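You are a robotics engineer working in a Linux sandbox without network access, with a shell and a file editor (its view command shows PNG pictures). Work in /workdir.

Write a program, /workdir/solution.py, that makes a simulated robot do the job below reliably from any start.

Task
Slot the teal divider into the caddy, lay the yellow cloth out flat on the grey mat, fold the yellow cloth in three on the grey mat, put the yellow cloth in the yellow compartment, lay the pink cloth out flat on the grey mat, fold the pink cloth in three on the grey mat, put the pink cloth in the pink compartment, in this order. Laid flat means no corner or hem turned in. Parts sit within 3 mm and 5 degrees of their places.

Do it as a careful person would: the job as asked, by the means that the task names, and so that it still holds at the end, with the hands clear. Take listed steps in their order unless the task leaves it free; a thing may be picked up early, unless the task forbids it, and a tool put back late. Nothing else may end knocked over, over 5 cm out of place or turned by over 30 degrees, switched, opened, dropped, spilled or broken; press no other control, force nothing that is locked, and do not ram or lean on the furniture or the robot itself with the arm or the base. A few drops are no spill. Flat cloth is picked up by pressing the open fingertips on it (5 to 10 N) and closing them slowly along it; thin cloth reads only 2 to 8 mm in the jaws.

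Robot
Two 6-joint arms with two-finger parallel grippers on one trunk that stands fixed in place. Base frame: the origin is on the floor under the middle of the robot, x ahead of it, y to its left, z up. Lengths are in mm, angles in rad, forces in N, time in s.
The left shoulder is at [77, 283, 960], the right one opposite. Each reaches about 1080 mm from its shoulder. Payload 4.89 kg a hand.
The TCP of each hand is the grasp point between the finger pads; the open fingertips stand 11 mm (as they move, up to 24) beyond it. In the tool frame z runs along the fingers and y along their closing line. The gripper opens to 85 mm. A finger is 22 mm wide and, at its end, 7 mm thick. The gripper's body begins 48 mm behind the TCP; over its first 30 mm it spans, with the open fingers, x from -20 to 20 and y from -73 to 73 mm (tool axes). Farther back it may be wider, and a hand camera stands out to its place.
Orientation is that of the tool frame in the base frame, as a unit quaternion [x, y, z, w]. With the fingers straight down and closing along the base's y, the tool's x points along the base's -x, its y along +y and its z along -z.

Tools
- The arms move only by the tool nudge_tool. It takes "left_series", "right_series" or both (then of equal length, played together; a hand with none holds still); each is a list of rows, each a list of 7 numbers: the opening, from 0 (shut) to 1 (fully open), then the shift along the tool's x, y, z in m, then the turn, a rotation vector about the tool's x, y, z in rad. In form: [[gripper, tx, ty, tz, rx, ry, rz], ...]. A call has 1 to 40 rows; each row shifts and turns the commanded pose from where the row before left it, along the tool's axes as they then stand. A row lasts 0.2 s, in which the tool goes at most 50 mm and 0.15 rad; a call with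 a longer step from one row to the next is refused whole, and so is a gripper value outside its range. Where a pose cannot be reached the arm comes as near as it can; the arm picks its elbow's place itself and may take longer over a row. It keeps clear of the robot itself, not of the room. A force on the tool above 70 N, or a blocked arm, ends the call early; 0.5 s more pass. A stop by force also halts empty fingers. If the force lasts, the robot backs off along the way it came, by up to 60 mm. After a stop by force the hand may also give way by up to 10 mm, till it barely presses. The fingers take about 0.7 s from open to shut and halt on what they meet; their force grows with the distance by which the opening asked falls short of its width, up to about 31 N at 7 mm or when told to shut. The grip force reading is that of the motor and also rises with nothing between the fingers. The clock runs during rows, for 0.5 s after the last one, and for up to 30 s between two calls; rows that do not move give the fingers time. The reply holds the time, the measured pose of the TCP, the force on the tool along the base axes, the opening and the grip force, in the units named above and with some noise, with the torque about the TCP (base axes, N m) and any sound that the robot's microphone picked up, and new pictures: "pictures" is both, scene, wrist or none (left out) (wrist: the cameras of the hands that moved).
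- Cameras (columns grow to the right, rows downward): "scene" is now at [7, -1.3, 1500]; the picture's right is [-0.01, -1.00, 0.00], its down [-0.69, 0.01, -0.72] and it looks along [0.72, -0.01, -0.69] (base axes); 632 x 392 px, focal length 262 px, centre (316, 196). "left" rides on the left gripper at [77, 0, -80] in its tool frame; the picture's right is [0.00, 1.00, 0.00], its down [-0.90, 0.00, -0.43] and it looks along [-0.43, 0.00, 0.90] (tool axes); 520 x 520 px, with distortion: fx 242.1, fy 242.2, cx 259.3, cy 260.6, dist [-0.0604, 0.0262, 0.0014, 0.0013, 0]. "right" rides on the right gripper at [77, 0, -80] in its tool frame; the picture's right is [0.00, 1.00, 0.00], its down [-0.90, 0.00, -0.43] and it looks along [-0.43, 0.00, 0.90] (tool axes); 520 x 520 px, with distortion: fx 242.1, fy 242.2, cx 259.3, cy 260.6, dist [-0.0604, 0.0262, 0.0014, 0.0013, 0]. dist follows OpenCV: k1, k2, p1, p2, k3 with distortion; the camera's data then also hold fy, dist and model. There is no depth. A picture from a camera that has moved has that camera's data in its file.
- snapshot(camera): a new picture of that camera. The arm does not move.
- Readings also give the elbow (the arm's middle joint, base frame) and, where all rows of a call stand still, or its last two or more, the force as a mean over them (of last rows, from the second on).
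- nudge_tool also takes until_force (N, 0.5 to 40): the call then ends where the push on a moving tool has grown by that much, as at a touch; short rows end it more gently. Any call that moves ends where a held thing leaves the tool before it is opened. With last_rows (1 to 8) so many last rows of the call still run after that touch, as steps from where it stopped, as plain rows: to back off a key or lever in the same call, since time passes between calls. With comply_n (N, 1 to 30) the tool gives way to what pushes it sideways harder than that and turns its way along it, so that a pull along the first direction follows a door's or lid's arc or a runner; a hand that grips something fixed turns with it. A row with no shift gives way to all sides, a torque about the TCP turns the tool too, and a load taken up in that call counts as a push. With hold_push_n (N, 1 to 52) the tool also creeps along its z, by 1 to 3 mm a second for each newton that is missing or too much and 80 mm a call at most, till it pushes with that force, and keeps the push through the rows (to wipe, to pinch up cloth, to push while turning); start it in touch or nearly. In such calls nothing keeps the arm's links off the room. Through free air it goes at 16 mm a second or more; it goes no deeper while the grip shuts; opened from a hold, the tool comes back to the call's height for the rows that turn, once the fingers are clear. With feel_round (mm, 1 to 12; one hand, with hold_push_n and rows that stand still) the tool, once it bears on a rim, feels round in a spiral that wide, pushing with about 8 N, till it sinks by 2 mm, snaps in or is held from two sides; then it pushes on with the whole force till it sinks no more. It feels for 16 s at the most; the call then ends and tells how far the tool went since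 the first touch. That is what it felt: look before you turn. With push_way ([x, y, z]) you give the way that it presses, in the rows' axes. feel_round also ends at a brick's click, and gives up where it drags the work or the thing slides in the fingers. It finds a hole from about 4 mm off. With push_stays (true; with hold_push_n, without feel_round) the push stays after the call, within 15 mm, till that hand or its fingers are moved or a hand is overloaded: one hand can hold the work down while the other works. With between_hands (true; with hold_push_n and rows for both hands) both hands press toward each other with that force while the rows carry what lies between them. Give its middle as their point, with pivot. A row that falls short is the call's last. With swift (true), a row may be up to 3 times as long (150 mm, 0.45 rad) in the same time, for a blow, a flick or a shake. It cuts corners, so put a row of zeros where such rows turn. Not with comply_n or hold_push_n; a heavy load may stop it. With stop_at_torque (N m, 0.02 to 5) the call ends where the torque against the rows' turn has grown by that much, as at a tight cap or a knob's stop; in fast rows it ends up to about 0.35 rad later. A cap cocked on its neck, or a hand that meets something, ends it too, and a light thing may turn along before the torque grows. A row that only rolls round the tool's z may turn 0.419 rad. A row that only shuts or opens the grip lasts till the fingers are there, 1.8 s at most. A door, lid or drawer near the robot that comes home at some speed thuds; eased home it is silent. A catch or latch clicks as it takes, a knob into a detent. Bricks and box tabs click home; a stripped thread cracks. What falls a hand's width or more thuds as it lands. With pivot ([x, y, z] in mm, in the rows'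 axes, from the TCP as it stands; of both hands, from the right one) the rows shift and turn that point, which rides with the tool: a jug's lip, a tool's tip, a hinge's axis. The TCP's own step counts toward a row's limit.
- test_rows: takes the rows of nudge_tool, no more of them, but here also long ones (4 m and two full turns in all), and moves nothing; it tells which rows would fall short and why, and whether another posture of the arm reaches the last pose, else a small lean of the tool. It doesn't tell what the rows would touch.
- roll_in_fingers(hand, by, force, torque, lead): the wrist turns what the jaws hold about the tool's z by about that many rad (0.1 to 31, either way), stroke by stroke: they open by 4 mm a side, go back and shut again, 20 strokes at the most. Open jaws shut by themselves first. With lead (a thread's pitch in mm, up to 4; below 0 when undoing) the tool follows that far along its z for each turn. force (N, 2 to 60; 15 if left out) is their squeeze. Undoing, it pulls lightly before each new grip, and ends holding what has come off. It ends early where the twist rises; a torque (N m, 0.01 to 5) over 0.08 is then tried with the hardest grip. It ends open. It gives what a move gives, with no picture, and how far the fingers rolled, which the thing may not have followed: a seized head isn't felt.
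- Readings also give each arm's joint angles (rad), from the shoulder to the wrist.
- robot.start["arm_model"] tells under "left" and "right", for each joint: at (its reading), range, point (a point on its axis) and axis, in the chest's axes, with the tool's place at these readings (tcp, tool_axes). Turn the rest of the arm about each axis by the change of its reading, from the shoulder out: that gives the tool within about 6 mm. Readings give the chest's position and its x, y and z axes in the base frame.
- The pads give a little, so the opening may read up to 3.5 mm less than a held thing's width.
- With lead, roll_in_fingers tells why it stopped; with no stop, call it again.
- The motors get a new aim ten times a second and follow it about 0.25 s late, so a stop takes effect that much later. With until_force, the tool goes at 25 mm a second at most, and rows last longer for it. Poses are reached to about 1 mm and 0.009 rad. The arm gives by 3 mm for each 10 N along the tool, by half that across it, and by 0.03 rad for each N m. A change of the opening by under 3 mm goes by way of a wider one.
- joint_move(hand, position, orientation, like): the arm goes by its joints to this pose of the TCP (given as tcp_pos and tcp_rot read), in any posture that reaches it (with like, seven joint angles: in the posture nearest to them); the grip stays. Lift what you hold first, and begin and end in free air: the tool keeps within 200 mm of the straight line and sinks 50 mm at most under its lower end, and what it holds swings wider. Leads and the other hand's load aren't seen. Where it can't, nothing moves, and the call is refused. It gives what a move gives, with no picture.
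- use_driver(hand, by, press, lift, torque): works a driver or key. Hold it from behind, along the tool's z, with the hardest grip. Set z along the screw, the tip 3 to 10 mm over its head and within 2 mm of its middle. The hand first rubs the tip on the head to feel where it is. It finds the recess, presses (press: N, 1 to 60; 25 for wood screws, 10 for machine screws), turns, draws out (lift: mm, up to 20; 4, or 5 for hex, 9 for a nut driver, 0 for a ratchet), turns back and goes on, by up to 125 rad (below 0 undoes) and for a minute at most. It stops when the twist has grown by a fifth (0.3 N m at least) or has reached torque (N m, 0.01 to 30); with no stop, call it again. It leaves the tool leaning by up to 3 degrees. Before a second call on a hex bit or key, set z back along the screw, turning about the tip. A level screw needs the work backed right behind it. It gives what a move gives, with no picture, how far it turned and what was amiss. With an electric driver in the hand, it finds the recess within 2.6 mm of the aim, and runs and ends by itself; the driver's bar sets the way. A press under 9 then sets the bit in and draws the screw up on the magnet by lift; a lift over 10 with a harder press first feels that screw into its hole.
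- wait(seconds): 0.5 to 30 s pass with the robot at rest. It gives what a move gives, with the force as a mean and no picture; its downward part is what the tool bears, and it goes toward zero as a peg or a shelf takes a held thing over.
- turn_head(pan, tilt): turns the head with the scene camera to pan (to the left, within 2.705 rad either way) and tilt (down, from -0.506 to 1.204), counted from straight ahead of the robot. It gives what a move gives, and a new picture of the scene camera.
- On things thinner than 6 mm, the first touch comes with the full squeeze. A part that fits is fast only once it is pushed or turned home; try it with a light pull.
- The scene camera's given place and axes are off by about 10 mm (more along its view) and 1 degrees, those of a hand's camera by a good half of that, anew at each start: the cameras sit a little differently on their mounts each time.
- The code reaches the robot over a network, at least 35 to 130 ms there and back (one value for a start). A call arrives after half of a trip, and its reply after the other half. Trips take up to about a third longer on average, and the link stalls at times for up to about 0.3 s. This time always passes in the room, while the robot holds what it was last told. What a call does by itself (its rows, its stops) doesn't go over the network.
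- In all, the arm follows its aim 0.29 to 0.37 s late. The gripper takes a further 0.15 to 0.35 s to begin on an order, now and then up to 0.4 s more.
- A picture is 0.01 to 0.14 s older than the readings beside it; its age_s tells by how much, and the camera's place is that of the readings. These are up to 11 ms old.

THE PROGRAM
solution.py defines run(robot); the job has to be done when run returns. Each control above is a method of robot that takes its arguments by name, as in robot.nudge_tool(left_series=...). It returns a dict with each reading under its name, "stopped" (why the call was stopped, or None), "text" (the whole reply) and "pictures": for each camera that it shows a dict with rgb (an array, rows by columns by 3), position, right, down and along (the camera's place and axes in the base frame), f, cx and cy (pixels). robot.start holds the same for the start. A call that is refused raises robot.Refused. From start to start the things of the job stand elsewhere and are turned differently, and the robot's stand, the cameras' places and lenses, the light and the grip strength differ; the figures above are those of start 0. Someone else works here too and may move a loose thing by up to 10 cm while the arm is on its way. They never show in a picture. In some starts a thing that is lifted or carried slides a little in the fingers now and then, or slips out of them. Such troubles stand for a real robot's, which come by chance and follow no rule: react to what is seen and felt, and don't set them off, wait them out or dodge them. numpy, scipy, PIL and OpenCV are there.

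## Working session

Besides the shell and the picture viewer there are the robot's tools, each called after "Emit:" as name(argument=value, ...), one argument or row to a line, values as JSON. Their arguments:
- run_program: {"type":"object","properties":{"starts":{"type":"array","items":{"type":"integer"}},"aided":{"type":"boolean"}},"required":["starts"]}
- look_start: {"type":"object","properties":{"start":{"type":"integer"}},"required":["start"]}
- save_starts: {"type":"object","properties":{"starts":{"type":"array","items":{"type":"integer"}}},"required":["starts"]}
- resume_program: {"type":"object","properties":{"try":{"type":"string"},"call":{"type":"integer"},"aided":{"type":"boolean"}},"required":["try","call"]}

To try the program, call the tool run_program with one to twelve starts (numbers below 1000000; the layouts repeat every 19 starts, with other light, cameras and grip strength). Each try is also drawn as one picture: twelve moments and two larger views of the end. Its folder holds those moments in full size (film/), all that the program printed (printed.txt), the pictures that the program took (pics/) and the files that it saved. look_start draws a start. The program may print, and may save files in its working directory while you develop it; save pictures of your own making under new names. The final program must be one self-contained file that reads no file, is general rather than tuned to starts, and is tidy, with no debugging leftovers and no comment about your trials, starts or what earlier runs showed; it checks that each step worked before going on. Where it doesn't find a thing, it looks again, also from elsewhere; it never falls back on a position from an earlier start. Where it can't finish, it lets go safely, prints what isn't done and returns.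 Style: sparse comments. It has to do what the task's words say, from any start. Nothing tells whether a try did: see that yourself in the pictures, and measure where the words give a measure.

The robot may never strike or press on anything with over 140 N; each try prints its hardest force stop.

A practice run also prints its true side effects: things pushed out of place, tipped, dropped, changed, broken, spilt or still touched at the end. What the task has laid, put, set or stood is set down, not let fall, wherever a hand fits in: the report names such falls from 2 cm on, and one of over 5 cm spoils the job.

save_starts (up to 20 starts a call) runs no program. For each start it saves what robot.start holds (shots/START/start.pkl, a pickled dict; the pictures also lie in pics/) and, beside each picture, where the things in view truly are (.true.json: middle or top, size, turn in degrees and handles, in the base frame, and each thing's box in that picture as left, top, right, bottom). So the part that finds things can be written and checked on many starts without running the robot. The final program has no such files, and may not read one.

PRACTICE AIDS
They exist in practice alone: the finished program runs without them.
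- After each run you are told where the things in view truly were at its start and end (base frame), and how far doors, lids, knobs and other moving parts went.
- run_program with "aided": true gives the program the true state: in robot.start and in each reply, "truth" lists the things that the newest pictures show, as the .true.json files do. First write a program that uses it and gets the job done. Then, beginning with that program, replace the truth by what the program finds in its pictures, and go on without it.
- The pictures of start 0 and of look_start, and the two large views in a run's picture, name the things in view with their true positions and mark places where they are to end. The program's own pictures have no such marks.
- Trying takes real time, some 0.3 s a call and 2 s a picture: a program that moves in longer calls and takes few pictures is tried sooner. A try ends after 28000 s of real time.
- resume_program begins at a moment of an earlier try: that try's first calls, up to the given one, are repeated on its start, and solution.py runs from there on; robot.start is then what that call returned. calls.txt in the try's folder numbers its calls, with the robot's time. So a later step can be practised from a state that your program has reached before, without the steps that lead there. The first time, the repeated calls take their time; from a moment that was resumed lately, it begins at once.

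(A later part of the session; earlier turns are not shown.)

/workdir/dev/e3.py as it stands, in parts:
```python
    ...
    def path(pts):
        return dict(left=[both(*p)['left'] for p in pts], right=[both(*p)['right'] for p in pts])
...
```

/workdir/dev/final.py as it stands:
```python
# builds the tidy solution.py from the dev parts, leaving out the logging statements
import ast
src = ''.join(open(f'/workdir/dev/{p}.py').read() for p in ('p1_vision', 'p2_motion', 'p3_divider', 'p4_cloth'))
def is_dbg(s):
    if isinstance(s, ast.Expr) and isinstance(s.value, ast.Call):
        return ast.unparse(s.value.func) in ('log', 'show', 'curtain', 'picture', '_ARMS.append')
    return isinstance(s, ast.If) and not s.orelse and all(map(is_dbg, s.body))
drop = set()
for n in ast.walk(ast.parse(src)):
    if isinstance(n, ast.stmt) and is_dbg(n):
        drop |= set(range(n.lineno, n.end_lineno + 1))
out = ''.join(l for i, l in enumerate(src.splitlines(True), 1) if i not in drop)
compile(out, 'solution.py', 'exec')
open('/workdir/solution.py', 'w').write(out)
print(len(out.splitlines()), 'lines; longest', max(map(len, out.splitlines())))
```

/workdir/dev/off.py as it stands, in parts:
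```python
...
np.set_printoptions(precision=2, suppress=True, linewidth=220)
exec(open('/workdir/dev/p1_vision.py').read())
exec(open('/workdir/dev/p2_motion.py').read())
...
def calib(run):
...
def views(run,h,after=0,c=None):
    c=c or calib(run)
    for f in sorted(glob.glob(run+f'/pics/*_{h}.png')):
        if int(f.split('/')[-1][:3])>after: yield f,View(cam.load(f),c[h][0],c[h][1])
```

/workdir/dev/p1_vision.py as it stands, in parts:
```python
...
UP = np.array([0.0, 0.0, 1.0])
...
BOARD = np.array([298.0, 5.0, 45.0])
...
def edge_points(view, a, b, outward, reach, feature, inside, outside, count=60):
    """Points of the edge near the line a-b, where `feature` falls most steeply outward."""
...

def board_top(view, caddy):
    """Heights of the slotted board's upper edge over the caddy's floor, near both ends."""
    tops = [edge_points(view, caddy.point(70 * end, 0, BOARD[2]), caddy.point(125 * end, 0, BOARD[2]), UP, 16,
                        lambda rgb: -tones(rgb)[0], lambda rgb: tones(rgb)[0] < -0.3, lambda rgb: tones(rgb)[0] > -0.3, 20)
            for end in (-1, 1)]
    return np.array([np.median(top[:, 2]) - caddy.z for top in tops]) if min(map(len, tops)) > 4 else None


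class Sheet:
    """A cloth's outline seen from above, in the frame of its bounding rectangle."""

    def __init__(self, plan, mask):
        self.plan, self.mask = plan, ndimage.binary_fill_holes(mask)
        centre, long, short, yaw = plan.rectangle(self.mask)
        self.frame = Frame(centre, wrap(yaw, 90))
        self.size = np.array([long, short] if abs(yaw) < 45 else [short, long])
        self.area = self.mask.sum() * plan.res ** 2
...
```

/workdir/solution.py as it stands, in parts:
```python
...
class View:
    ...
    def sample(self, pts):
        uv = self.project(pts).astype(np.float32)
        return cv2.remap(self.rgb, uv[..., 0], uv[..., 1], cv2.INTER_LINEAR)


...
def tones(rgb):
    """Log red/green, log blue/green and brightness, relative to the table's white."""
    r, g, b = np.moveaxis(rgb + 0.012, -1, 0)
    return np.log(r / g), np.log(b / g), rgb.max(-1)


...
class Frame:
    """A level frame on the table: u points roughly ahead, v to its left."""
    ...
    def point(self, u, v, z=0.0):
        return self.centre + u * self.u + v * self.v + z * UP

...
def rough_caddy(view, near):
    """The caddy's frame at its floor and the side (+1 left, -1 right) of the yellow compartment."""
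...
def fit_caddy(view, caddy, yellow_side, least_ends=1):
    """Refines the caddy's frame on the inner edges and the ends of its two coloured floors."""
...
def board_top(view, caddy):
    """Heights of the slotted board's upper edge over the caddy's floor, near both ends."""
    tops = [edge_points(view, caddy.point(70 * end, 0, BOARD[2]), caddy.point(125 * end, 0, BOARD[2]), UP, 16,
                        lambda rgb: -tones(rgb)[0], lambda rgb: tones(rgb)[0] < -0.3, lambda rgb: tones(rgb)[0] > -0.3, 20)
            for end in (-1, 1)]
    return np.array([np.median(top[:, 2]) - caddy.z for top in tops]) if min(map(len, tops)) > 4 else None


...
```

```bash
cd /workdir; grep -n "def edge_points" -A32 solution.py; grep -n "def tones" -A28 solution.py; nproc
cat > dev/seat.py <<'E'
exec(open('/workdir/dev/off.py').read())
import os,pickle
def num(f): return int(os.path.basename(f).split('_')[0])
def prep(run):
    c=calib(run); mat=c['right'][2]; fits=[]
    for f,v in views(run,'right',26,c):
        if num(f)>45: break
        r=rough_caddy(v,mat.centre)
        if r is None: continue
        fit=fit_caddy(v,*r)
        if fit is not None: fits.append(fit)
        if len(fits)==2: break
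    caddy=Frame((fits[0].centre+fits[1].centre)/2,(fits[0].yaw+fits[1].yaw)/2)
    out=[]
    a,b=c['left'][2],mat
    for f,v in views(run,'left',45,c):
        if num(f)>110: break
        turn=Rot.from_euler('z',b.yaw-a.yaw,degrees=True).as_matrix()
        v.R,v.pos=turn@v.R,b.centre+turn@(v.pos-a.centre)
        out.append((f,v))
    return caddy,out
if __name__=='__main__':
    for run in sys.argv[1:]:
        caddy,vs=prep(run)
        for f,v in vs:
            print(f,board_top(v,caddy))
            if num(f)==72:
                for u in (-100,100):
                    P=np.array([caddy.point(u,0,z) for z in range(28,64,2)])
                    t=tones(v.sample(P)); print(u,t[0],t[2],sep='\n')
E
python3 dev/seat.py runs/057_start80515 runs/057_start883966; sed -n 64,80p runs/057_start80515/calls.txt | cut -c1-200
python3 - <<'E'
import cv2,numpy as np
a=cv2.imread('/workdir/runs/057_start80515/pics/072_left.png');cv2.imwrite('/workdir/v/seat.png',cv2.resize(a[130:390,80:440],None,fx=3,fy=3,interpolation=cv2.INTER_CUBIC))
E
```

```text
159:def edge_points(view, a, b, outward, reach, feature, inside, outside, count=60):
160-    """Points of the edge near the line a-b, where `feature` falls most steeply outward."""
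161-    s = np.arange(-reach - 4, reach + 4.01, 0.25)
162-    base = np.linspace(a, b, count)
163-    rgb = view.sample(base[:, None] + s[None, :, None] * outward)
164-    fall = -ndimage.gaussian_filter1d(feature(rgb), 2.5, axis=1, order=1)
165-    fall[:, :16] = fall[:, -16:] = 0
166-    is_in, is_out = inside(rgb), outside(rgb)
167-    found = []
168-    for i, k in enumerate(fall.argmax(1)):
169-        if 16 < k < len(s) - 17 and is_in[i, k - 14] and is_out[i, k + 14]:
170-            w = np.maximum(fall[i, k - 10:k + 11] - 0.35 * fall[i, k], 0)
171-            found.append(base[i] + outward * (w @ s[k - 10:k + 11]) / w.sum())
172-    return np.array(found).reshape(-1, 3)
173-
174-
175-class Frame:
176-    """A level frame on the table: u points roughly ahead, v to its left."""
177-
178-    def __init__(self, centre, yaw):
179-        self.centre, self.yaw = np.array(centre, float), float(yaw)
180-        self.u = heading(yaw)
181-        self.v = left_of(self.u)
182-        self.z = self.centre[2]
183-
184-    def point(self, u, v, z=0.0):
185-        return self.centre + u * self.u + v * self.v + z * UP
186-
187-    def local(self, p):
188-        d = np.asarray(p, float) - self.centre
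189-        return np.stack([d @ self.u, d @ self.v], -1)
190-
191-    def toward(self, other, t):
114:def tones(rgb):
115-    """Log red/green, log blue/green and brightness, relative to the table's white."""
116-    r, g, b = np.moveaxis(rgb + 0.012, -1, 0)
117-    return np.log(r / g), np.log(b / g), rgb.max(-1)
118-
119-
120-def coloured(rgb, name):
121-    red, blue, level = tones(rgb)
122-    if name == 'yellow':
123-        return (blue < -0.45) & (red < 0.1 - 0.18 * blue) & (red > -0.1) & (level > 0.12)
124-    if name == 'pink':
125-        return (red > 0.24) & (blue > 0.08) & (blue < red) & (level > 0.12)
126-    if name == 'teal':
127-        return (red < -0.3) & (abs(blue) < 0.21) & (level > 0.12)
128-    if name == 'wood':
129-        return (red > 0.09) & (blue < -0.15) & (level > 0.12)
130-    if name == 'mat':
131-        return (abs(red + 0.13) < 0.09) & (abs(blue - 0.02) < 0.08) & (level > 0.2) & (level < 0.68)
132-    raise ValueError(name)
133-
134-
135-def closed(mask, size):
136-    return cv2.morphologyEx(mask.astype(np.uint8), cv2.MORPH_CLOSE, np.ones(np.broadcast_to(size, 2), np.uint8)) > 0
137-
138-
139-def blobs(mask, min_area, opening=3):
140-    mask = cv2.morphologyEx(mask.astype(np.uint8), cv2.MORPH_OPEN, np.ones((opening, opening), np.uint8))
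141-    n, labels, stats, _ = cv2.connectedComponentsWithStats(mask)
142-    order = sorted(range(1, n), key=lambda i: -stats[i, cv2.CC_STAT_AREA])
2
  fit_caddy [ 716.59 -250.      0.15  148.88    8.87] 0.09 [60, 20, 13, 52, 20, 20]
  fit_caddy [ 716.82 -250.33    0.16  148.71    8.87] 0.08 [60, 20, 20, 59, 20, 13]
runs/057_start80515/pics/057_left.png None
runs/057_start80515/pics/060_left.png None
runs/057_start80515/pics/063_left.png None
runs/057_start80515/pics/067_left.png None
runs/057_start80515/pics/072_left.png [47.32 35.97]
-100
[[-0.43]
 [-0.44]
 [-0.44]
 [-0.46]
 [-0.48]
 [-0.47]
 [-0.48]
 [-0.5 ]
 [-0.44]
 [-0.25]
 [ 0.02]
 [ 0.26]
 [ 0.38]
 [ 0.43]
 [ 0.45]
 [ 0.46]
 [ 0.47]
 [ 0.46]]
[[0.32]
 [0.32]
 [0.33]
 [0.33]
 [0.34]
 [0.35]
 [0.35]
 [0.36]
 [0.42]
 [0.54]
 [0.63]
 [0.71]
 [0.78]
 [0.79]
 [0.78]
 [0.77]
 [0.75]
 [0.74]]
100
[[-0.39]
 [-0.37]
 [-0.34]
 [-0.24]
 [-0.13]
 [ 0.04]
 [ 0.12]
 [ 0.1 ]
 [ 0.09]
 [ 0.05]
 [ 0.01]
 [ 0.01]
 [ 0.01]
 [ 0.04]
 [ 0.12]
 [ 0.24]
 [ 0.31]
 [ 0.32]]
[[0.26]
 [0.26]
 [0.25]
 [0.24]
 [0.2 ]
 [0.18]
 [0.17]
 [0.17]
 [0.19]
 [0.26]
 [0.32]
 [0.37]
 [0.41]
 [0.43]
 [0.45]
 [0.49]
 [0.52]
 [0.52]]
runs/057_start80515/pics/085_left.png None
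runs/057_start80515/pics/089_left.png None
runs/057_start80515/pics/092_left.png None
runs/057_start80515/pics/096_left.png None
runs/057_start80515/pics/100_left.png [46.65 33.7 ]
runs/057_start80515/pics/107_left.png None
runs/057_start80515/pics/110_left.png None
  fit_caddy [ 666.81 -300.     -0.13  148.76    8.97] 0.11 [60, 20, 14, 39, 20, 20]
  fit_caddy [ 666.5  -299.95   -0.12  148.76    9.05] 0.08 [60, 20, 20, 49, 20, 15]
runs/057_start883966/pics/057_left.png None
runs/057_start883966/pics/060_left.png None
runs/057_start883966/pics/063_left.png None
runs/057_start883966/pics/067_left.png None
runs/057_start883966/pics/072_left.png [45.68 45.39]
-100
[[-0.45]
 [-0.46]
 [-0.45]
 [-0.43]
 [-0.44]
 [-0.46]
 [-0.5 ]
 [-0.49]
 [-0.32]
 [-0.02]
 [ 0.25]
 [ 0.39]
 [ 0.43]
 [ 0.43]
 [ 0.44]
 [ 0.44]
 [ 0.44]
 [ 0.45]]
[[0.35]
 [0.35]
 [0.35]
 [0.36]
 [0.36]
 [0.37]
 [0.38]
 [0.42]
 [0.54]
 [0.67]
 [0.82]
 [0.9 ]
 [0.92]
 [0.91]
 [0.9 ]
 [0.88]
 [0.87]
 [0.84]]
100
[[-0.42]
 [-0.44]
 [-0.42]
 [-0.42]
 [-0.43]
 [-0.43]
 [-0.45]
 [-0.47]
 [-0.29]
 [ 0.06]
 [ 0.31]
 [ 0.44]
 [ 0.47]
 [ 0.47]
 [ 0.47]
 [ 0.46]
 [ 0.46]
 [ 0.46]]
[[0.31]
 [0.31]
 [0.31]
 [0.32]
 [0.33]
 [0.33]
 [0.34]
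 [0.36]
 [0.41]
 [0.52]
 [0.73]
 [0.8 ]
 [0.81]
 [0.81]
 [0.8 ]
 [0.8 ]
 [0.79]
 [0.79]]
runs/057_start883966/pics/075_left.png [45.7 45.5]
runs/057_start883966/pics/081_left.png None
64 106.8 s nudge_tool
65 106.8 s snapshot
66 108.2 s nudge_tool
67 108.3 s snapshot
68 109.7 s nudge_tool
69 109.8 s snapshot
70 111.0 s nudge_tool
71 112.1 s nudge_tool
72 112.2 s snapshot
73 113.3 s nudge_tool
74 114.4 s nudge_tool
75 114.5 s snapshot
76 123.1 s nudge_tool
77 123.2 s snapshot
78 124.7 s nudge_tool
79 133.3 s nudge_tool
80 133.3 s snapshot
```

View /workdir/v/seat.png

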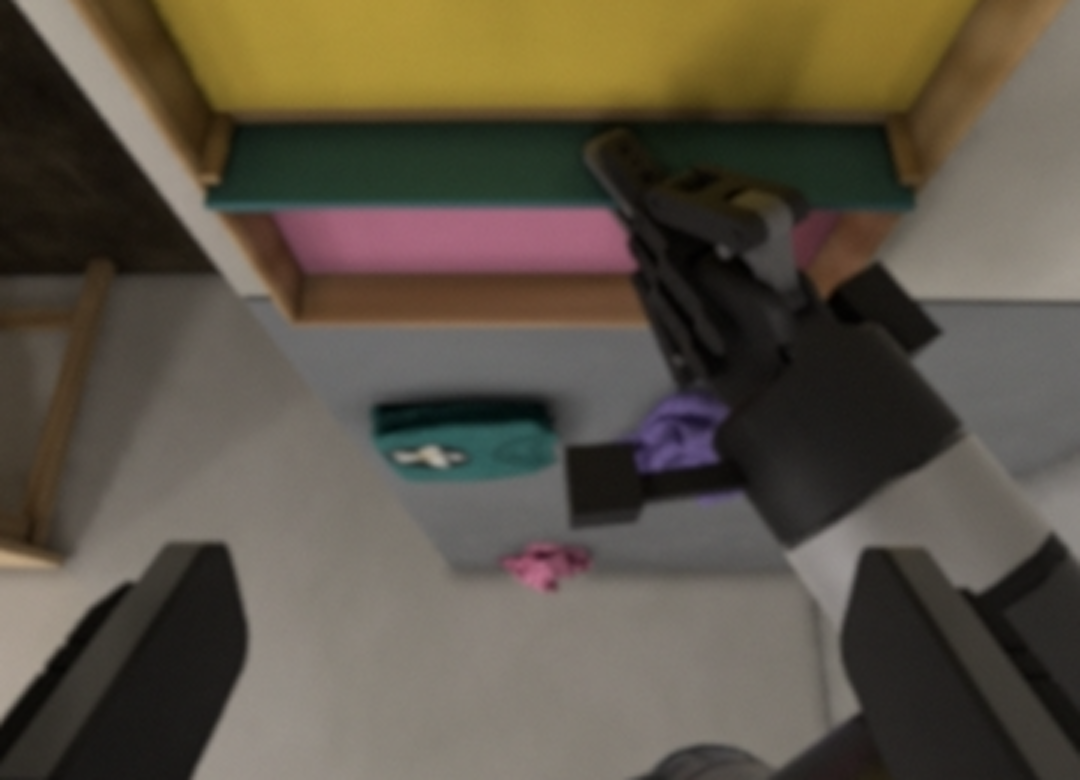

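```bash
cd /workdir; cp dev/p1_vision.py dev/p1_vision_057.py
python3 - <<'E'
p='/workdir/dev/p1_vision.py'; s=open(p).read()
a=s.index('def board_top'); b=s.index('class Sheet')
open('/workdir/dev/old_top.py','w').write(s[a:b].replace('def board_top','def old_top'))
new='''def board_top(view, caddy):
    """Heights of the slotted board's upper edge over the caddy's floor, near both ends, where no finger hides it."""
    tops = [edge_points(view, caddy.point(70 * end, 0, BOARD[2]), caddy.point(138 * end, 0, BOARD[2]), UP, 16,
                        lambda rgb: -tones(rgb)[0], lambda rgb: tones(rgb)[0] < -0.3, lambda rgb: tones(rgb)[0] > -0.3, 35)
            for end in (-1, 1)]
    return np.array([np.sort(top[:, 2])[-5] - caddy.z for top in tops]) if min(map(len, tops)) > 4 else None


'''
open(p,'w').write(s[:a]+new+s[b:])
E
cat > dev/seat2.py <<'E'
__name__='x'
exec(open('/workdir/dev/seat.py').read()); exec(open('/workdir/dev/old_top.py').read())
def log(*a): pass
ok=lambda t: None if t is None else bool(abs(t-46).max()<6)
for run in sys.argv[1:]:
    try: caddy,vs=prep(run)
    except Exception as e: print(run,'skip',type(e).__name__); continue
    out=[]
    for f,v in vs:
        a,b=old_top(v,caddy),board_top(v,caddy)
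        if a is not None or b is not None: out.append(f"{num(f)} {None if a is None else a.round(1)}->{None if b is None else b.round(1)}{' CHANGED' if bool(ok(a))!=bool(ok(b)) else ''}")
    print(run[5:],' | '.join(out),flush=True)
E
(OMP_NUM_THREADS=1 timeout 50 python3 dev/seat2.py runs/057_start80515 runs/057_start[3-7]* runs/057_start8[38]* runs/042_* > /tmp/a.txt 2>&1 &
OMP_NUM_THREADS=1 timeout 50 python3 dev/seat2.py runs/049_* runs/043_* > /tmp/b.txt 2>&1; wait); cat /tmp/a.txt /tmp/b.txt
python3 dev/final.py; diff dev/final_057.py solution.py; python3 -c "import solution"; ls runs | grep -E "start(271828|615243|938271|152637)$"
```

```text
057_start80515 72 [47.3 36. ]->[49.8 47.6] CHANGED | 100 [46.6 33.7]->[48.4 45.6] CHANGED
057_start309396 72 [44.9 44.6]->[46.2 45.3] | 75 [44.7 44.4]->[46.3 45.2]
057_start316420 72 [45.7 46. ]->[48.1 47.1] | 75 [45.5 46.1]->[48.  46.8]
057_start387487 72 [45.4 43.8]->[47.2 44.6] | 75 [45.4 43.8]->[47.2 44.2]
057_start430656 72 [44.8 44.2]->[46.4 44.7] | 75 [45.1 44.6]->[46.5 44.9]
057_start470791 72 [46.8 45.5]->[48.1 45.8] | 75 [46.9 45.5]->[48.4 45.9]
057_start493320 72 [46.  45.7]->[47.4 46.1] | 75 [46.  45.7]->[47.8 46.1]
057_start585112 72 [45.9 44.6]->[46.8 45.2] | 75 [45.9 44.7]->[46.6 45. ]
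057_start633485 72 [47.5 47.3]->[49.7 48.2] | 75 [47.5 47.3]->[49.6 48.2]
057_start784410 72 [46.4 45.7]->[48. 46.] | 75 [46.4 45.9]->[47.9 46. ]
057_start834312 72 [46.3 45.7]->[48.8 46. ] | 75 [46.1 46.6]->[48.6 47. ]
057_start883966 72 [45.7 45.4]->[47.9 45.9] | 75 [45.7 45.5]->[47.8 46.1]
042_start319603 75 [44.6 43.3]->[46.2 43.4] | 78 [44.3 43.4]->[46.4 43.7]
042_start327569 72 [46.7 45.8]->[48.5 46.3] | 75 [46.4 45.7]->[48.3 46.2]
042_start455935 72 [44.1 44.2]->[46.3 44.8] | 75 [44.  44.1]->[46.2 44.7]
042_start45600 102 [46.7 45.9]->[47.4 46.2] | 106 [46.5 45.9]->[47.5 46.2]
042_start589290 72 [46.2 46.5]->[48.1 47.1] | 75 [45.9 46.4]->[48.3 47.1]
042_start669486 72 [47.3 45.6]->[48.6 46.1] | 75 [47.6 46.2]->[48.5 46.3]
042_start785126 72 [47.3 45.7]->[48.1 46.4] | 75 [46.4 45.7]->[48.1 46.4]
042_start817606 84 [46.6 46.7]->[48.4 47.1] | 88 [46.8 47. ]->[48.3 47.7]
042_start821407 72 [45.9 45.3]->[47.2 46.3] | 75 [45.5 45.3]->[47.1 46.3]
042_start869244 72 [46.3 45.1]->[47.3 46.1] | 75 [46.2 45.1]->[47.6 45.6]
042_start930807 72 [44.8 44.3]->[46.4 45.3] | 75 [44.6 44.2]->[46.5 45. ]
042_start933157 72 [45.4 43.8]->[47.4 44.5] | 75 [45.6 44.1]->[47.3 44.6]
049_start139503 72 [43.8 43. ]->[45.5 43.6] | 75 [43.6 42.8]->[45.4 43.3]
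049_start181522 72 [46.1 46.7]->[47.8 47.3] | 75 [46.1 47.3]->[47.9 47.4]
049_start360612 85 [44.4 44.2]->[46.5 44.8] | 88 [44.3 44.1]->[46.4 44.4]
049_start390821 72 [47. 46.]->[49.  46.7] | 75 [46.8 46.4]->[48.9 46.7]
049_start411302 72 [46.6 45.4]->[48.4 46. ] | 75 [46.4 45.9]->[48.3 46.3]
049_start602696 84 [46.  46.3]->[47.4 47.2] | 87 [45.7 46.2]->[47.5 46.9]
049_start673875 84 [53.3 51.3]->[55.  51.4]
049_start761690 72 [47.6 45.7]->[49. 46.] | 75 [47.7 45.9]->[49.  46.2]
049_start856043 74 [46.9 46. ]->[48.5 46.3] | 77 [46.7 46.3]->[48.6 46.6]
049_start872298 72 [45.7 44.5]->[47.  45.1] | 75 [45.6 44.5]->[47.1 45. ]
049_start899340 72 [46.9 46.4]->[48.5 46.9] | 75 [46.7 46.5]->[48.5 46.9]
049_start98515 73 [49.5 47.9]->[51.3 48.6] | 76 [45.3 45. ]->[47.2 45.5]
043_start190603 73 [45.5 45.6]->[47.6 45.8] | 76 [45.6 45.8]->[47.7 46. ]
043_start212106 72 [46.5 45.7]->[47.4 46.4] | 75 [46.4 46. ]->[47.4 46.4]
043_start326426 72 [44.4 43.6]->[46.3 44.5] | 75 [44.4 43.6]->[46.1 44.3]
043_start352156 72 [46.  44.7]->[47.1 45. ] | 75 [46.  44.8]->[47. 45.]
043_start36369 72 [45.2 45. ]->[46.9 45.5] | 75 [45.5 45.4]->[46.9 45.7]
043_start560379 72 [46.4 45.9]->[48.9 46.7] | 75 [46.4 46.4]->[48.9 47.2]
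043_start627919 72 [47.1 46.9]->[49.  47.9] | 75 [46.8 47.3]->[48.7 47.8]
043_start822435 99 [46.7 44.8]->[48.8 45.3] | 103 [46.1 44.6]->[48.7 45. ]
043_start831379 72 [46.9 47.6]->[48.6 48. ] | 75 [46.7 48.1]->[48.3 48.3]
043_start87879 76 [45.6 45.5]->[46.3 46.3] | 79 [45.5 45.8]->[46.9 47.1]
043_start881079 72 [45.9 45.9]->[47.8 46.6] | 75 [46.2 46. ]->[48.  46.7]
043_start966182 84 [44.3 43.7]->[46.2 44.2] | 88 [44.3 43.7]->[46.  44.1]
1676 lines; longest 144
340,342c340,342
<     """Heights of the slotted board's upper edge over the caddy's floor, near both ends."""
<     tops = [edge_points(view, caddy.point(70 * end, 0, BOARD[2]), caddy.point(125 * end, 0, BOARD[2]), UP, 16,
<                         lambda rgb: -tones(rgb)[0], lambda rgb: tones(rgb)[0] < -0.3, lambda rgb: tones(rgb)[0] > -0.3, 20)
---
>     """Heights of the slotted board's upper edge over the caddy's floor, near both ends, where no finger hides it."""
>     tops = [edge_points(view, caddy.point(70 * end, 0, BOARD[2]), caddy.point(138 * end, 0, BOARD[2]), UP, 16,
>                         lambda rgb: -tones(rgb)[0], lambda rgb: tones(rgb)[0] < -0.3, lambda rgb: tones(rgb)[0] > -0.3, 35)
344c344
<     return np.array([np.median(top[:, 2]) - caddy.z for top in tops]) if min(map(len, tops)) > 4 else None
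---
>     return np.array([np.sort(top[:, 2])[-5] - caddy.z for top in tops]) if min(map(len, tops)) > 4 else None
```

```bash
cd /workdir
python3 - <<'E'
p='/workdir/dev/p1_vision.py'; s=open(p).read()
a=s.index('def board_top'); b=s.index('class Sheet')
new='''def board_top(view, caddy):
    """Heights of the slotted board's upper edge over the caddy's floor, near both ends, where no finger hides it."""
    tops = []
    for end in (-1, 1):
        edge = edge_points(view, caddy.point(70 * end, 0, BOARD[2]), caddy.point(134 * end, 0, BOARD[2]), UP, 16,
                           lambda rgb: -tones(rgb)[0], lambda rgb: tones(rgb)[0] < -0.3, lambda rgb: tones(rgb)[0] > -0.3, 33)
        heights = np.sort(edge[:, 2]) - caddy.z
        if len(heights) < 5:
            return None
        tops.append(np.median(heights[heights > heights[-5] - 4]))
    return np.array(tops)


'''
open(p,'w').write(s[:a]+new+s[b:])
E
(OMP_NUM_THREADS=1 timeout 50 python3 dev/seat2.py runs/057_start80515 runs/057_start[3-7]* runs/057_start8[38]* runs/042_* > /tmp/a.txt 2>&1 &
OMP_NUM_THREADS=1 timeout 50 python3 dev/seat2.py runs/049_* runs/043_* > /tmp/b.txt 2>&1; wait); cat /tmp/a.txt /tmp/b.txt
python3 dev/final.py; diff dev/final_057.py solution.py; python3 -c "import solution"; cp solution.py dev/final_058.py
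python3 - <<'E'
import random,os
used={int(d.split('start')[-1]) for d in os.listdir('/workdir/runs') if 'start' in d}
out=[]
while len(out)<6:
    s=random.randrange(200,1000000)
    if s not in used and s%19 not in [x%19 for x in out]: out.append(s)
print(out,[s%19 for s in out])
E
```

```text
057_start80515 72 [47.3 36. ]->[47.4 47.5] CHANGED | 100 [46.6 33.7]->[46.7 45.7] CHANGED
057_start309396 72 [44.9 44.6]->[44.9 44.7] | 75 [44.7 44.4]->[44.8 44.4]
057_start316420 72 [45.7 46. ]->[45.9 46.1] | 75 [45.5 46.1]->[45.6 46.1]
057_start387487 72 [45.4 43.8]->[45.5 43.8] | 75 [45.4 43.8]->[45.6 43.8]
057_start430656 72 [44.8 44.2]->[45.4 44.3] | 75 [45.1 44.6]->[45.4 44.6]
057_start470791 72 [46.8 45.5]->[47.1 45.5] | 75 [46.9 45.5]->[47.1 45.6]
057_start493320 72 [46.  45.7]->[46.  45.7] | 75 [46.  45.7]->[46.  45.8]
057_start585112 72 [45.9 44.6]->[46.1 44.7] | 75 [45.9 44.7]->[46.  44.7]
057_start633485 72 [47.5 47.3]->[47.6 47.3] | 75 [47.5 47.3]->[47.6 47.4]
057_start784410 72 [46.4 45.7]->[46.6 45.7] | 75 [46.4 45.9]->[46.6 45.9]
057_start834312 72 [46.3 45.7]->[46.3 45.7] | 75 [46.1 46.6]->[46.2 46.6]
057_start883966 72 [45.7 45.4]->[45.8 45.4] | 75 [45.7 45.5]->[45.8 45.6]
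042_start319603 75 [44.6 43.3]->[45.  43.3] | 78 [44.3 43.4]->[44.3 43.4]
042_start327569 72 [46.7 45.8]->[46.8 45.8] | 75 [46.4 45.7]->[46.5 45.7]
042_start455935 72 [44.1 44.2]->[44.3 44.2] | 75 [44.  44.1]->[44.2 44.2]
042_start45600 102 [46.7 45.9]->[46.8 45.9] | 106 [46.5 45.9]->[46.8 46. ]
042_start589290 72 [46.2 46.5]->[46.2 46.5] | 75 [45.9 46.4]->[46.  46.5]
042_start669486 72 [47.3 45.6]->[47.5 45.6] | 75 [47.6 46.2]->[47.6 46.2]
042_start785126 72 [47.3 45.7]->[47.3 45.8] | 75 [46.4 45.7]->[46.4 45.9]
042_start817606 84 [46.6 46.7]->[46.8 47. ] | 88 [46.8 47. ]->[46.8 47.1]
042_start821407 72 [45.9 45.3]->[45.9 45.3] | 75 [45.5 45.3]->[45.6 45.3]
042_start869244 72 [46.3 45.1]->[46.3 45.3] | 75 [46.2 45.1]->[46.3 45.2]
042_start930807 72 [44.8 44.3]->[44.9 44.3] | 75 [44.6 44.2]->[44.6 44.3]
042_start933157 72 [45.4 43.8]->[45.7 43.8] | 75 [45.6 44.1]->[45.7 44.1]
049_start139503 72 [43.8 43. ]->[43.9 43.2] | 75 [43.6 42.8]->[43.7 42.8]
049_start181522 72 [46.1 46.7]->[46.1 46.7] | 75 [46.1 47.3]->[46.1 47.3]
049_start360612 85 [44.4 44.2]->[45.1 44.2] | 88 [44.3 44.1]->[44.8 44.1]
049_start390821 72 [47. 46.]->[47.2 46. ] | 75 [46.8 46.4]->[47.2 46.5]
049_start411302 72 [46.6 45.4]->[46.6 45.4] | 75 [46.4 45.9]->[46.6 45.8]
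049_start602696 84 [46.  46.3]->[46.  46.3] | 87 [45.7 46.2]->[45.8 46.3]
049_start673875 84 [53.3 51.3]->[53.6 51.3]
049_start761690 72 [47.6 45.7]->[47.7 45.7] | 75 [47.7 45.9]->[47.7 45.9]
049_start856043 74 [46.9 46. ]->[47. 46.] | 77 [46.7 46.3]->[46.8 46.3]
049_start872298 72 [45.7 44.5]->[45.9 44.5] | 75 [45.6 44.5]->[45.7 44.5]
049_start899340 72 [46.9 46.4]->[46.9 46.4] | 75 [46.7 46.5]->[46.8 46.7]
049_start98515 73 [49.5 47.9]->[49.6 47.9] | 76 [45.3 45. ]->[45.4 45.1]
043_start190603 73 [45.5 45.6]->[45.7 45.6] | 76 [45.6 45.8]->[45.7 45.8]
043_start212106 72 [46.5 45.7]->[46.6 45.8] | 75 [46.4 46. ]->[46.5 46.1]
043_start326426 72 [44.4 43.6]->[44.4 43.6] | 75 [44.4 43.6]->[44.4 43.7]
043_start352156 72 [46.  44.7]->[46.1 44.7] | 75 [46.  44.8]->[46.1 44.8]
043_start36369 72 [45.2 45. ]->[45.3 45. ] | 75 [45.5 45.4]->[45.5 45.4]
043_start560379 72 [46.4 45.9]->[46.8 46.5] | 75 [46.4 46.4]->[46.6 46.5]
043_start627919 72 [47.1 46.9]->[47.3 47. ] | 75 [46.8 47.3]->[47.  47.3]
043_start822435 99 [46.7 44.8]->[46.7 44.8] | 103 [46.1 44.6]->[46.4 44.7]
043_start831379 72 [46.9 47.6]->[46.9 47.7] | 75 [46.7 48.1]->[46.9 48. ]
043_start87879 76 [45.6 45.5]->[45.6 45.6] | 79 [45.5 45.8]->[45.6 45.8]
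043_start881079 72 [45.9 45.9]->[45.9 45.9] | 75 [46.2 46. ]->[46.2 46. ]
043_start966182 84 [44.3 43.7]->[44.5 43.8] | 88 [44.3 43.7]->[44.4 43.7]
1681 lines; longest 144
340,344c340,349
<     """Heights of the slotted board's upper edge over the caddy's floor, near both ends."""
<     tops = [edge_points(view, caddy.point(70 * end, 0, BOARD[2]), caddy.point(125 * end, 0, BOARD[2]), UP, 16,
<                         lambda rgb: -tones(rgb)[0], lambda rgb: tones(rgb)[0] < -0.3, lambda rgb: tones(rgb)[0] > -0.3, 20)
<             for end in (-1, 1)]
<     return np.array([np.median(top[:, 2]) - caddy.z for top in tops]) if min(map(len, tops)) > 4 else None
---
>     """Heights of the slotted board's upper edge over the caddy's floor, near both ends, where no finger hides it."""
>     tops = []
>     for end in (-1, 1):
>         edge = edge_points(view, caddy.point(70 * end, 0, BOARD[2]), caddy.point(134 * end, 0, BOARD[2]), UP, 16,
>                            lambda rgb: -tones(rgb)[0], lambda rgb: tones(rgb)[0] < -0.3, lambda rgb: tones(rgb)[0] > -0.3, 33)
>         heights = np.sort(edge[:, 2]) - caddy.z
>         if len(heights) < 5:
>             return None
>         tops.append(np.median(heights[heights > heights[-5] - 4]))
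>     return np.array(tops)
[784626, 338296, 924862, 314009, 607650, 354953] [2, 1, 18, 15, 11, 14]
```

Emit:
run_program(
  starts=[80515,784626,338296,924862,314009,607650],
)

```text
start 80515: the program ran to its end; ended at 673 s after 334 calls; force stops 0; side effects: none; picture: runs/058_start80515/film.png
truly, at the start (base frame, mm): caddy divider middle [958.0, 84.0, 768.0], turned -84.0 degrees; yellow cloth middle [685.0, 377.0, 756.0]; grey mat top [710.0, 75.0, 742.0], turned -90.0 degrees; yellow compartment top [715.0, -185.0, 745.0], turned -90.0 degrees; pink cloth middle [859.0, 370.0, 757.0]; pink compartment top [715.0, -315.0, 745.0], turned -90.0 degrees; wash tub middle [774.0, 375.0, 757.0], turned -93.0 degrees; tin middle [665.0, 570.0, 749.0], turned -78.0 degrees; cloth caddy middle [715.0, -250.0, 760.0], turned -90.0 degrees; ring cutter middle [765.0, 570.0, 750.0], turned -90.0 degrees
truly, at the end (base frame, mm): caddy divider middle [719.0, -251.0, 767.0], turned 0.0 degrees; yellow cloth middle [714.0, -189.0, 751.0]; grey mat top [710.0, 75.0, 742.0], turned -90.0 degrees; yellow compartment top [720.0, -187.0, 745.0], turned -90.0 degrees; pink cloth middle [719.0, -315.0, 752.0]; pink compartment top [719.0, -317.0, 745.0], turned -90.0 degrees; tin middle [665.0, 570.0, 749.0], turned -78.0 degrees; folded teal t-shirt middle [646.0, -656.0, 770.0], turned -89.0 degrees; folded teal t-shirt middle [643.0, -665.0, 750.0], turned -91.0 degrees; pink box right front ear middle [639.0, 668.0, 741.0], turned to -0.0 degrees (shut 90.0, open 0.0); wash tub middle [774.0, 376.0, 757.0], turned -93.0 degrees; cloth caddy middle [720.0, -252.0, 760.0], turned -90.0 degrees; ring cutter middle [765.0, 570.0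, 750.0], turned -90.0 degrees
truly, parts that move: pink box right front ear turns from 90 (shut) to 0 (open) degrees: -0 at the start, -0 to -0 on the way, -0 at the end; pink box right side turns from 90 (shut) to 0 (open) degrees: 0 at the start, 0 to 0 on the way, 0 at the end; pink box right back ear turns from 90 (shut) to 0 (open) degrees: 0 at the start, 0 to 0 on the way, 0 at the end; pink box right lid wing turns from 90 (shut) to 0 (open) degrees: 0 at the start, 0 to 0 on the way, 0 at the end; pink box front wall turns from 90 (shut) to 0 (open) degrees: -0 at the start, -0 to -0 on the way, -0 at the end; pink box wall top turns from 90 (shut) to 0 (open) degrees: -0 at the start, -0 to -0 on the way, -0 at the end; pink box inner wall turns from 90 (shut) to 0 (open) degrees: -0 at the start, -0 to -0 on the way, -0 at the end; pink box back wall turns from 90 (shut) to 0 (open) degrees: -0 at the start, -0 to -0 on the way, -0 at the end

start 784626: the program ran to its end; ended at 722 s after 364 calls; force stops 0; side effects: none; picture: runs/058_start784626/film.png
truly, at the start (base frame, mm): caddy divider middle [1006.0, -160.0, 768.0], turned -91.0 degrees; yellow cloth middle [709.0, 200.0, 756.0]; grey mat top [760.0, -125.0, 742.0], turned -90.0 degrees; yellow compartment top [765.0, -385.0, 745.0], turned -90.0 degrees; pink cloth middle [883.0, 183.0, 757.0]; pink compartment top [765.0, -515.0, 745.0], turned -90.0 degrees; cloth caddy middle [765.0, -450.0, 760.0], turned -90.0 degrees; divider rest middle [1006.0, -160.0, 749.0], turned -91.0 degrees; wash tub middle [798.0, 193.0, 757.0], turned -96.0 degrees; tin middle [715.0, 370.0, 749.0], turned -78.0 degrees
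truly, at the end (base frame, mm): caddy divider middle [768.0, -451.0, 767.0], turned 0.0 degrees; yellow cloth middle [766.0, -382.0, 750.0]; grey mat top [760.0, -125.0, 742.0], turned -90.0 degrees; yellow compartment top [768.0, -386.0, 745.0], turned -90.0 degrees; pink cloth middle [772.0, -525.0, 750.0]; pink compartment top [767.0, -516.0, 745.0], turned -90.0 degrees; pink box inner wall middle [633.0, 580.0, 741.0], turned to -0.0 degrees (shut 90.0, open 0.0); pink box right front ear middle [689.0, 468.0, 741.0], turned to -0.0 degrees (shut 90.0, open 0.0); pink box wall top middle [661.0, 580.0, 741.0], turned to -0.0 degrees (shut 90.0, open 0.0); tin middle [715.0, 370.0, 749.0], turned -78.0 degrees; pink box front wall middle [690.0, 580.0, 741.0], turned to -0.0 degrees (shut 90.0, open 0.0); cloth caddy middle [768.0, -451.0, 760.0], turned -90.0 degrees; pink box right side middle [791.0, 468.0, 741.0], turned to 0.0 degrees (shut 90.0, open 0.0); pink box left front ear middle [689.0, 691.0, 741.0], turned to -0.0 degrees (shut 90.0, open 0.0)
truly, parts that move: pink box inner wall turns from 90 (shut) to 0 (open) degrees: -0 at the start, -0 to -0 on the way, -0 at the end; pink box right front ear turns from 90 (shut) to 0 (open) degrees: -0 at the start, -0 to -0 on the way, -0 at the end; pink box wall top turns from 90 (shut) to 0 (open) degrees: -0 at the start, -0 to -0 on the way, -0 at the end; pink box front wall turns from 90 (shut) to 0 (open) degrees: -0 at the start, -0 to -0 on the way, -0 at the end; pink box right side turns from 90 (shut) to 0 (open) degrees: 0 at the start, 0 to 0 on the way, 0 at the end; pink box left front ear turns from 90 (shut) to 0 (open) degrees: -0 at the start, -0 to -0 on the way, -0 at the end;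 pink box right back ear turns from 90 (shut) to 0 (open) degrees: 0 at the start, 0 to 0 on the way, 0 at the end; pink box right lid wing turns from 90 (shut) to 0 (open) degrees: 0 at the start, 0 to 0 on the way, 0 at the end

start 338296: the program ran to its end; ended at 637 s after 309 calls; force stops 0; side effects: none; picture: runs/058_start338296/film.png
truly, at the start (base frame, mm): caddy divider middle [904.0, -158.0, 768.0], turned -101.0 degrees; yellow cloth middle [596.0, 238.0, 756.0]; grey mat top [660.0, -75.0, 742.0], turned -90.0 degrees; yellow compartment top [665.0, -335.0, 745.0], turned -90.0 degrees; pink cloth middle [769.0, 218.0, 757.0]; pink compartment top [665.0, -465.0, 745.0], turned -90.0 degrees; cloth caddy middle [665.0, -400.0, 760.0], turned -90.0 degrees; wash tub middle [685.0, 230.0, 757.0], turned -97.0 degrees; divider rest middle [904.0, -158.0, 749.0], turned -101.0 degrees; tin middle [615.0, 420.0, 749.0], turned -78.0 degrees; ring cutter middle [715.0, 420.0, 750.0], turned -90.0 degrees
truly, at the end (base frame, mm): caddy divider middle [667.0, -399.0, 767.0], turned 0.0 degrees; yellow cloth middle [670.0, -328.0, 750.0]; grey mat top [660.0, -75.0, 742.0], turned -90.0 degrees; yellow compartment top [668.0, -335.0, 745.0], turned -90.0 degrees; pink cloth middle [660.0, -460.0, 749.0]; pink compartment top [667.0, -465.0, 745.0], turned -90.0 degrees; tin middle [615.0, 420.0, 749.0], turned -78.0 degrees; pink box right front ear middle [589.0, 518.0, 741.0], turned to -0.0 degrees (shut 90.0, open 0.0); cloth caddy middle [668.0, -400.0, 760.0], turned -90.0 degrees; pink box inner wall middle [533.0, 630.0, 741.0], turned to -0.0 degrees (shut 90.0, open 0.0); pink box wall top middle [561.0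, 630.0, 741.0], turned to -0.0 degrees (shut 90.0, open 0.0); pink box front wall middle [590.0, 630.0, 741.0], turned to -0.0 degrees (shut 90.0, open 0.0); ring cutter middle [715.0, 420.0, 750.0], turned -90.0 degrees; pink box right side middle [691.0, 518.0, 741.0], turned to 0.0 degrees (shut 90.0, open 0.0); pink box middle [691.0, 630.0, 741.0], turned -90.0 degrees; wash tub middle [685.0, 229.0, 757.0], turned -97.0 degrees
truly, parts that move: pink box right front ear turns from 90 (shut) to 0 (open) degrees: -0 at the start, -0 to -0 on the way, -0 at the end; pink box inner wall turns from 90 (shut) to 0 (open) degrees: -0 at the start, -0 to -0 on the way, -0 at the end; pink box wall top turns from 90 (shut) to 0 (open) degrees: -0 at the start, -0 to -0 on the way, -0 at the end; pink box front wall turns from 90 (shut) to 0 (open) degrees: -0 at the start, -0 to -0 on the way, -0 at the end; pink box right side turns from 90 (shut) to 0 (open) degrees: 0 at the start, 0 to 0 on the way, 0 at the end; pink box right back ear turns from 90 (shut) to 0 (open) degrees: 0 at the start, 0 to 0 on the way, 0 at the end; pink box right lid wing turns from 90 (shut) to 0 (open) degrees: 0 at the start, 0 to 0 on the way, 0 at the end; pink box back wall turns from 90 (shut) to 0 (open) degrees: -0 at the start, -0 to -0 on the way, -0 at the end

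start 924862: the program ran to its end; ended at 456 s after 235 calls; force stops 0; side effects: none; picture: runs/058_start924862/film.png
truly, at the start (base frame, mm): caddy divider middle [883.0, -155.0, 768.0], turned -99.0 degrees; yellow cloth middle [690.0, 202.0, 756.0]; grey mat top [660.0, -75.0, 742.0], turned -90.0 degrees; yellow compartment top [665.0, -335.0, 745.0], turned -90.0 degrees; pink cloth middle [864.0, 209.0, 757.0]; pink compartment top [665.0, -465.0, 745.0], turned -90.0 degrees; cloth caddy middle [665.0, -400.0, 760.0], turned -90.0 degrees; divider rest middle [883.0, -155.0, 749.0], turned -99.0 degrees; tin middle [615.0, 420.0, 749.0], turned -78.0 degrees; wash tub middle [779.0, 207.0, 757.0], turned -88.0 degrees; ring cutter middle [715.0, 420.0, 750.0], turned -90.0 degrees; pink box right front ear middle [589.0, 518.0, 741.0], turned to -0.0 degrees (shut 90.0, open 0.0)
truly, at the end (base frame, mm): caddy divider middle [669.0, -401.0, 767.0], turned 0.0 degrees; yellow cloth middle [670.0, -333.0, 751.0]; grey mat top [660.0, -75.0, 742.0], turned -90.0 degrees; yellow compartment top [668.0, -336.0, 745.0], turned -90.0 degrees; pink cloth middle [666.0, -467.0, 749.0]; pink compartment top [668.0, -466.0, 745.0], turned -90.0 degrees; tin middle [615.0, 420.0, 749.0], turned -78.0 degrees; pink box right front ear middle [589.0, 518.0, 741.0], turned to -0.0 degrees (shut 90.0, open 0.0); cloth caddy middle [668.0, -401.0, 760.0], turned -90.0 degrees; pink box inner wall middle [533.0, 630.0, 741.0], turned to -0.0 degrees (shut 90.0, open 0.0); pink box wall top middle [561.0, 630.0, 741.0], turned to -0.0 degrees (shut 90.0, open 0.0); pink box front wall middle [590.0, 630.0, 741.0], turned to -0.0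 degrees (shut 90.0, open 0.0); ring cutter middle [715.0, 420.0, 750.0], turned -90.0 degrees; pink box right side middle [691.0, 518.0, 741.0], turned to 0.0 degrees (shut 90.0, open 0.0); pink box middle [691.0, 630.0, 741.0], turned -90.0 degrees; pink box right back ear middle [793.0, 518.0, 741.0], turned to 0.0 degrees (shut 90.0, open 0.0)
truly, parts that move: pink box right front ear turns from 90 (shut) to 0 (open) degrees: -0 at the start, -0 to -0 on the way, -0 at the end; pink box inner wall turns from 90 (shut) to 0 (open) degrees: -0 at the start, -0 to -0 on the way, -0 at the end; pink box wall top turns from 90 (shut) to 0 (open) degrees: -0 at the start, -0 to -0 on the way, -0 at the end; pink box front wall turns from 90 (shut) to 0 (open) degrees: -0 at the start, -0 to -0 on the way, -0 at the end; pink box right side turns from 90 (shut) to 0 (open) degrees: 0 at the start, 0 to 0 on the way, 0 at the end; pink box left front ear turns from 90 (shut) to 0 (open) degrees: -0 at the start, -0 to -0 on the way, -0 at the end; pink box right back ear turns from 90 (shut) to 0 (open) degrees: 0 at the start, 0 to 0 on the way, 0 at the end; pink box right lid wing turns from 90 (shut) to 0 (open) degrees: 0 at the start, 0 to 0 on the way, 0 at the end

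start 314009: the program ran to its end; ended at 462 s after 229 calls; force stops 0; side effects: none; picture: runs/058_start314009/film.png
truly, at the start (base frame, mm): caddy divider middle [924.0, -5.0, 768.0], turned -90.0 degrees; yellow cloth middle [599.0, 382.0, 756.0]; grey mat top [660.0, 75.0, 742.0], turned -90.0 degrees; yellow compartment top [665.0, -185.0, 745.0], turned -90.0 degrees; pink cloth middle [774.0, 379.0, 757.0]; pink compartment top [665.0, -315.0, 745.0], turned -90.0 degrees; cloth caddy middle [665.0, -250.0, 760.0], turned -90.0 degrees; wash tub middle [688.0, 382.0, 757.0], turned -92.0 degrees; tin middle [615.0, 570.0, 749.0], turned -78.0 degrees; ring cutter middle [715.0, 570.0, 750.0], turned -90.0 degrees; pink box right front ear middle [589.0, 668.0, 741.0], turned to -0.0 degrees (shut 90.0, open 0.0)
truly, at the end (base frame, mm): caddy divider middle [669.0, -249.0, 767.0], turned 0.0 degrees; yellow cloth middle [670.0, -185.0, 750.0]; grey mat top [660.0, 75.0, 742.0], turned -90.0 degrees; yellow compartment top [670.0, -184.0, 745.0], turned -90.0 degrees; pink cloth middle [671.0, -313.0, 750.0]; pink compartment top [670.0, -314.0, 745.0], turned -90.0 degrees; tin middle [615.0, 570.0, 749.0], turned -78.0 degrees; wash tub middle [689.0, 384.0, 757.0], turned -92.0 degrees; folded teal t-shirt middle [596.0, -656.0, 770.0], turned -89.0 degrees; folded teal t-shirt middle [593.0, -665.0, 750.0], turned -91.0 degrees; pink box right front ear middle [589.0, 668.0, 741.0], turned to -0.0 degrees (shut 90.0, open 0.0); ring cutter middle [715.0, 570.0, 750.0], turned -90.0 degrees; cloth caddy middle [670.0, -249.0, 760.0], turned -90.0 degrees; pink box right side middle [691.0, 668.0, 741.0], turned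 to 0.0 degrees (shut 90.0, open 0.0)
truly, parts that move: pink box right front ear turns from 90 (shut) to 0 (open) degrees: -0 at the start, -0 to -0 on the way, -0 at the end; pink box right side turns from 90 (shut) to 0 (open) degrees: 0 at the start, 0 to 0 on the way, 0 at the end; pink box right back ear turns from 90 (shut) to 0 (open) degrees: 0 at the start, 0 to 0 on the way, 0 at the end; pink box right lid wing turns from 90 (shut) to 0 (open) degrees: 0 at the start, 0 to 0 on the way, 0 at the end; pink box front wall turns from 90 (shut) to 0 (open) degrees: -0 at the start, -0 to -0 on the way, -0 at the end; pink box wall top turns from 90 (shut) to 0 (open) degrees: -0 at the start, -0 to -0 on the way, -0 at the end; pink box inner wall turns from 90 (shut) to 0 (open) degrees: -0 at the start, -0 to -0 on the way, -0 at the end; pink box back wall turns from 90 (shut) to 0 (open) degrees: -0 at the start, -0 to -0 on the way, -0 at the end

start 607650: the program ran to its end; ended at 553 s after 282 calls; force stops 0; side effects: none; picture: runs/058_start607650/film.png
truly, at the start (base frame, mm): caddy divider middle [878.0, 23.0, 768.0], turned -84.0 degrees; yellow cloth middle [614.0, 315.0, 756.0]; grey mat top [660.0, 25.0, 742.0], turned -90.0 degrees; yellow compartment top [665.0, -235.0, 745.0], turned -90.0 degrees; pink cloth middle [789.0, 315.0, 757.0]; pink compartment top [665.0, -365.0, 745.0], turned -90.0 degrees; cloth caddy middle [665.0, -300.0, 760.0], turned -90.0 degrees; wash tub middle [703.0, 317.0, 757.0], turned -91.0 degrees; tin middle [615.0, 520.0, 749.0], turned -78.0 degrees; ring cutter middle [715.0, 520.0, 750.0], turned -90.0 degrees; pink box right front ear middle [589.0, 618.0,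 741.0], turned to -0.0 degrees (shut 90.0, open 0.0)
truly, at the end (base frame, mm): caddy divider middle [668.0, -300.0, 767.0], turned 0.0 degrees; yellow cloth middle [668.0, -234.0, 752.0]; grey mat top [660.0, 25.0, 742.0], turned -90.0 degrees; yellow compartment top [668.0, -235.0, 745.0], turned -90.0 degrees; pink cloth middle [668.0, -364.0, 750.0]; pink compartment top [668.0, -365.0, 745.0], turned -90.0 degrees; tin middle [615.0, 520.0, 749.0], turned -78.0 degrees; pink box right front ear middle [589.0, 618.0, 741.0], turned to -0.0 degrees (shut 90.0, open 0.0); cloth caddy middle [668.0, -300.0, 760.0], turned -90.0 degrees; ring cutter middle [715.0, 520.0, 750.0], turned -90.0 degrees; wash tub middle [704.0, 317.0, 757.0], turned -91.0 degrees; folded teal t-shirt middle [596.0, -706.0, 770.0], turned -89.0 degrees; pink box right side middle [691.0, 618.0, 741.0], turned to 0.0 degrees (shut 90.0, open 0.0); folded teal t-shirt middle [593.0, -715.0, 750.0], turned -91.0 degrees; pink box inner wall middle [533.0, 730.0, 741.0], turned to -0.0 degrees (shut 90.0, open 0.0); pink box wall top middle [561.0, 730.0, 741.0], turned to -0.0 degrees (shut 90.0, open 0.0)
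truly, parts that move: pink box right front ear turns from 90 (shut) to 0 (open) degrees: -0 at the start, -0 to -0 on the way, -0 at the end; pink box right side turns from 90 (shut) to 0 (open) degrees: 0 at the start, 0 to 0 on the way, 0 at the end; pink box inner wall turns from 90 (shut) to 0 (open) degrees: -0 at the start, -0 to -0 on the way, -0 at the end; pink box wall top turns from 90 (shut) to 0 (open) degrees: -0 at the start, -0 to -0 on the way, -0 at the end; pink box front wall turns from 90 (shut) to 0 (open) degrees: -0 at the start, -0 to -0 on the way, -0 at the end; pink box right back ear turns from 90 (shut) to 0 (open) degrees: 0 at the start, 0 to 0 on the way, 0 at the end; pink box right lid wing turns from 90 (shut) to 0 (open) degrees: 0 at the start, 0 to 0 on the way, 0 at the end; pink box back wall turns from 90 (shut) to 0 (open) degrees: -0 at the start, -0 to -0 on the way, -0 at the end
```

```bash
cd /workdir; tail -n 3 runs/058_*/printed.txt; md5sum solution.py dev/final_058.py; timeout 40 python3 dev/verify.py 058; python3 -c "
import cv2,numpy as np
cv2.imwrite('v/last.png',cv2.resize(np.vstack([cv2.imread('v/check0.png'),cv2.imread('v/check1.png')]),None,fx=.8,fy=.8,interpolation=cv2.INTER_AREA))"
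```

```text
==> runs/058_start314009/printed.txt <==

==> runs/058_start338296/printed.txt <==

==> runs/058_start607650/printed.txt <==

==> runs/058_start784626/printed.txt <==

==> runs/058_start80515/printed.txt <==

==> runs/058_start924862/printed.txt <==
3c0672ca0452230df4a5b3751f9ee082  solution.py
3c0672ca0452230df4a5b3751f9ee082  dev/final_058.py
80515: yellow o.ooF flat 255 folded 88 | pink .oooooo.oooF flat 255 folded 86 |
314009: yellow .oooF flat 256 folded 90 | pink oooF flat 257 folded 84 |
338296: yellow o...ooF flat 254 folded 87 | pink .ooF flat 256 folded 87 |
607650: yellow ....ooF flat 249 folded 85 | pink .ooF flat 249 folded 85 |
784626: yellow ..oo.o.oooooooF flat 252 folded 83 | pink .ooF flat 251 folded 87 |
924862: yellow .oooF flat 258 folded 90 | pink oooF flat 258 folded 89 |
```

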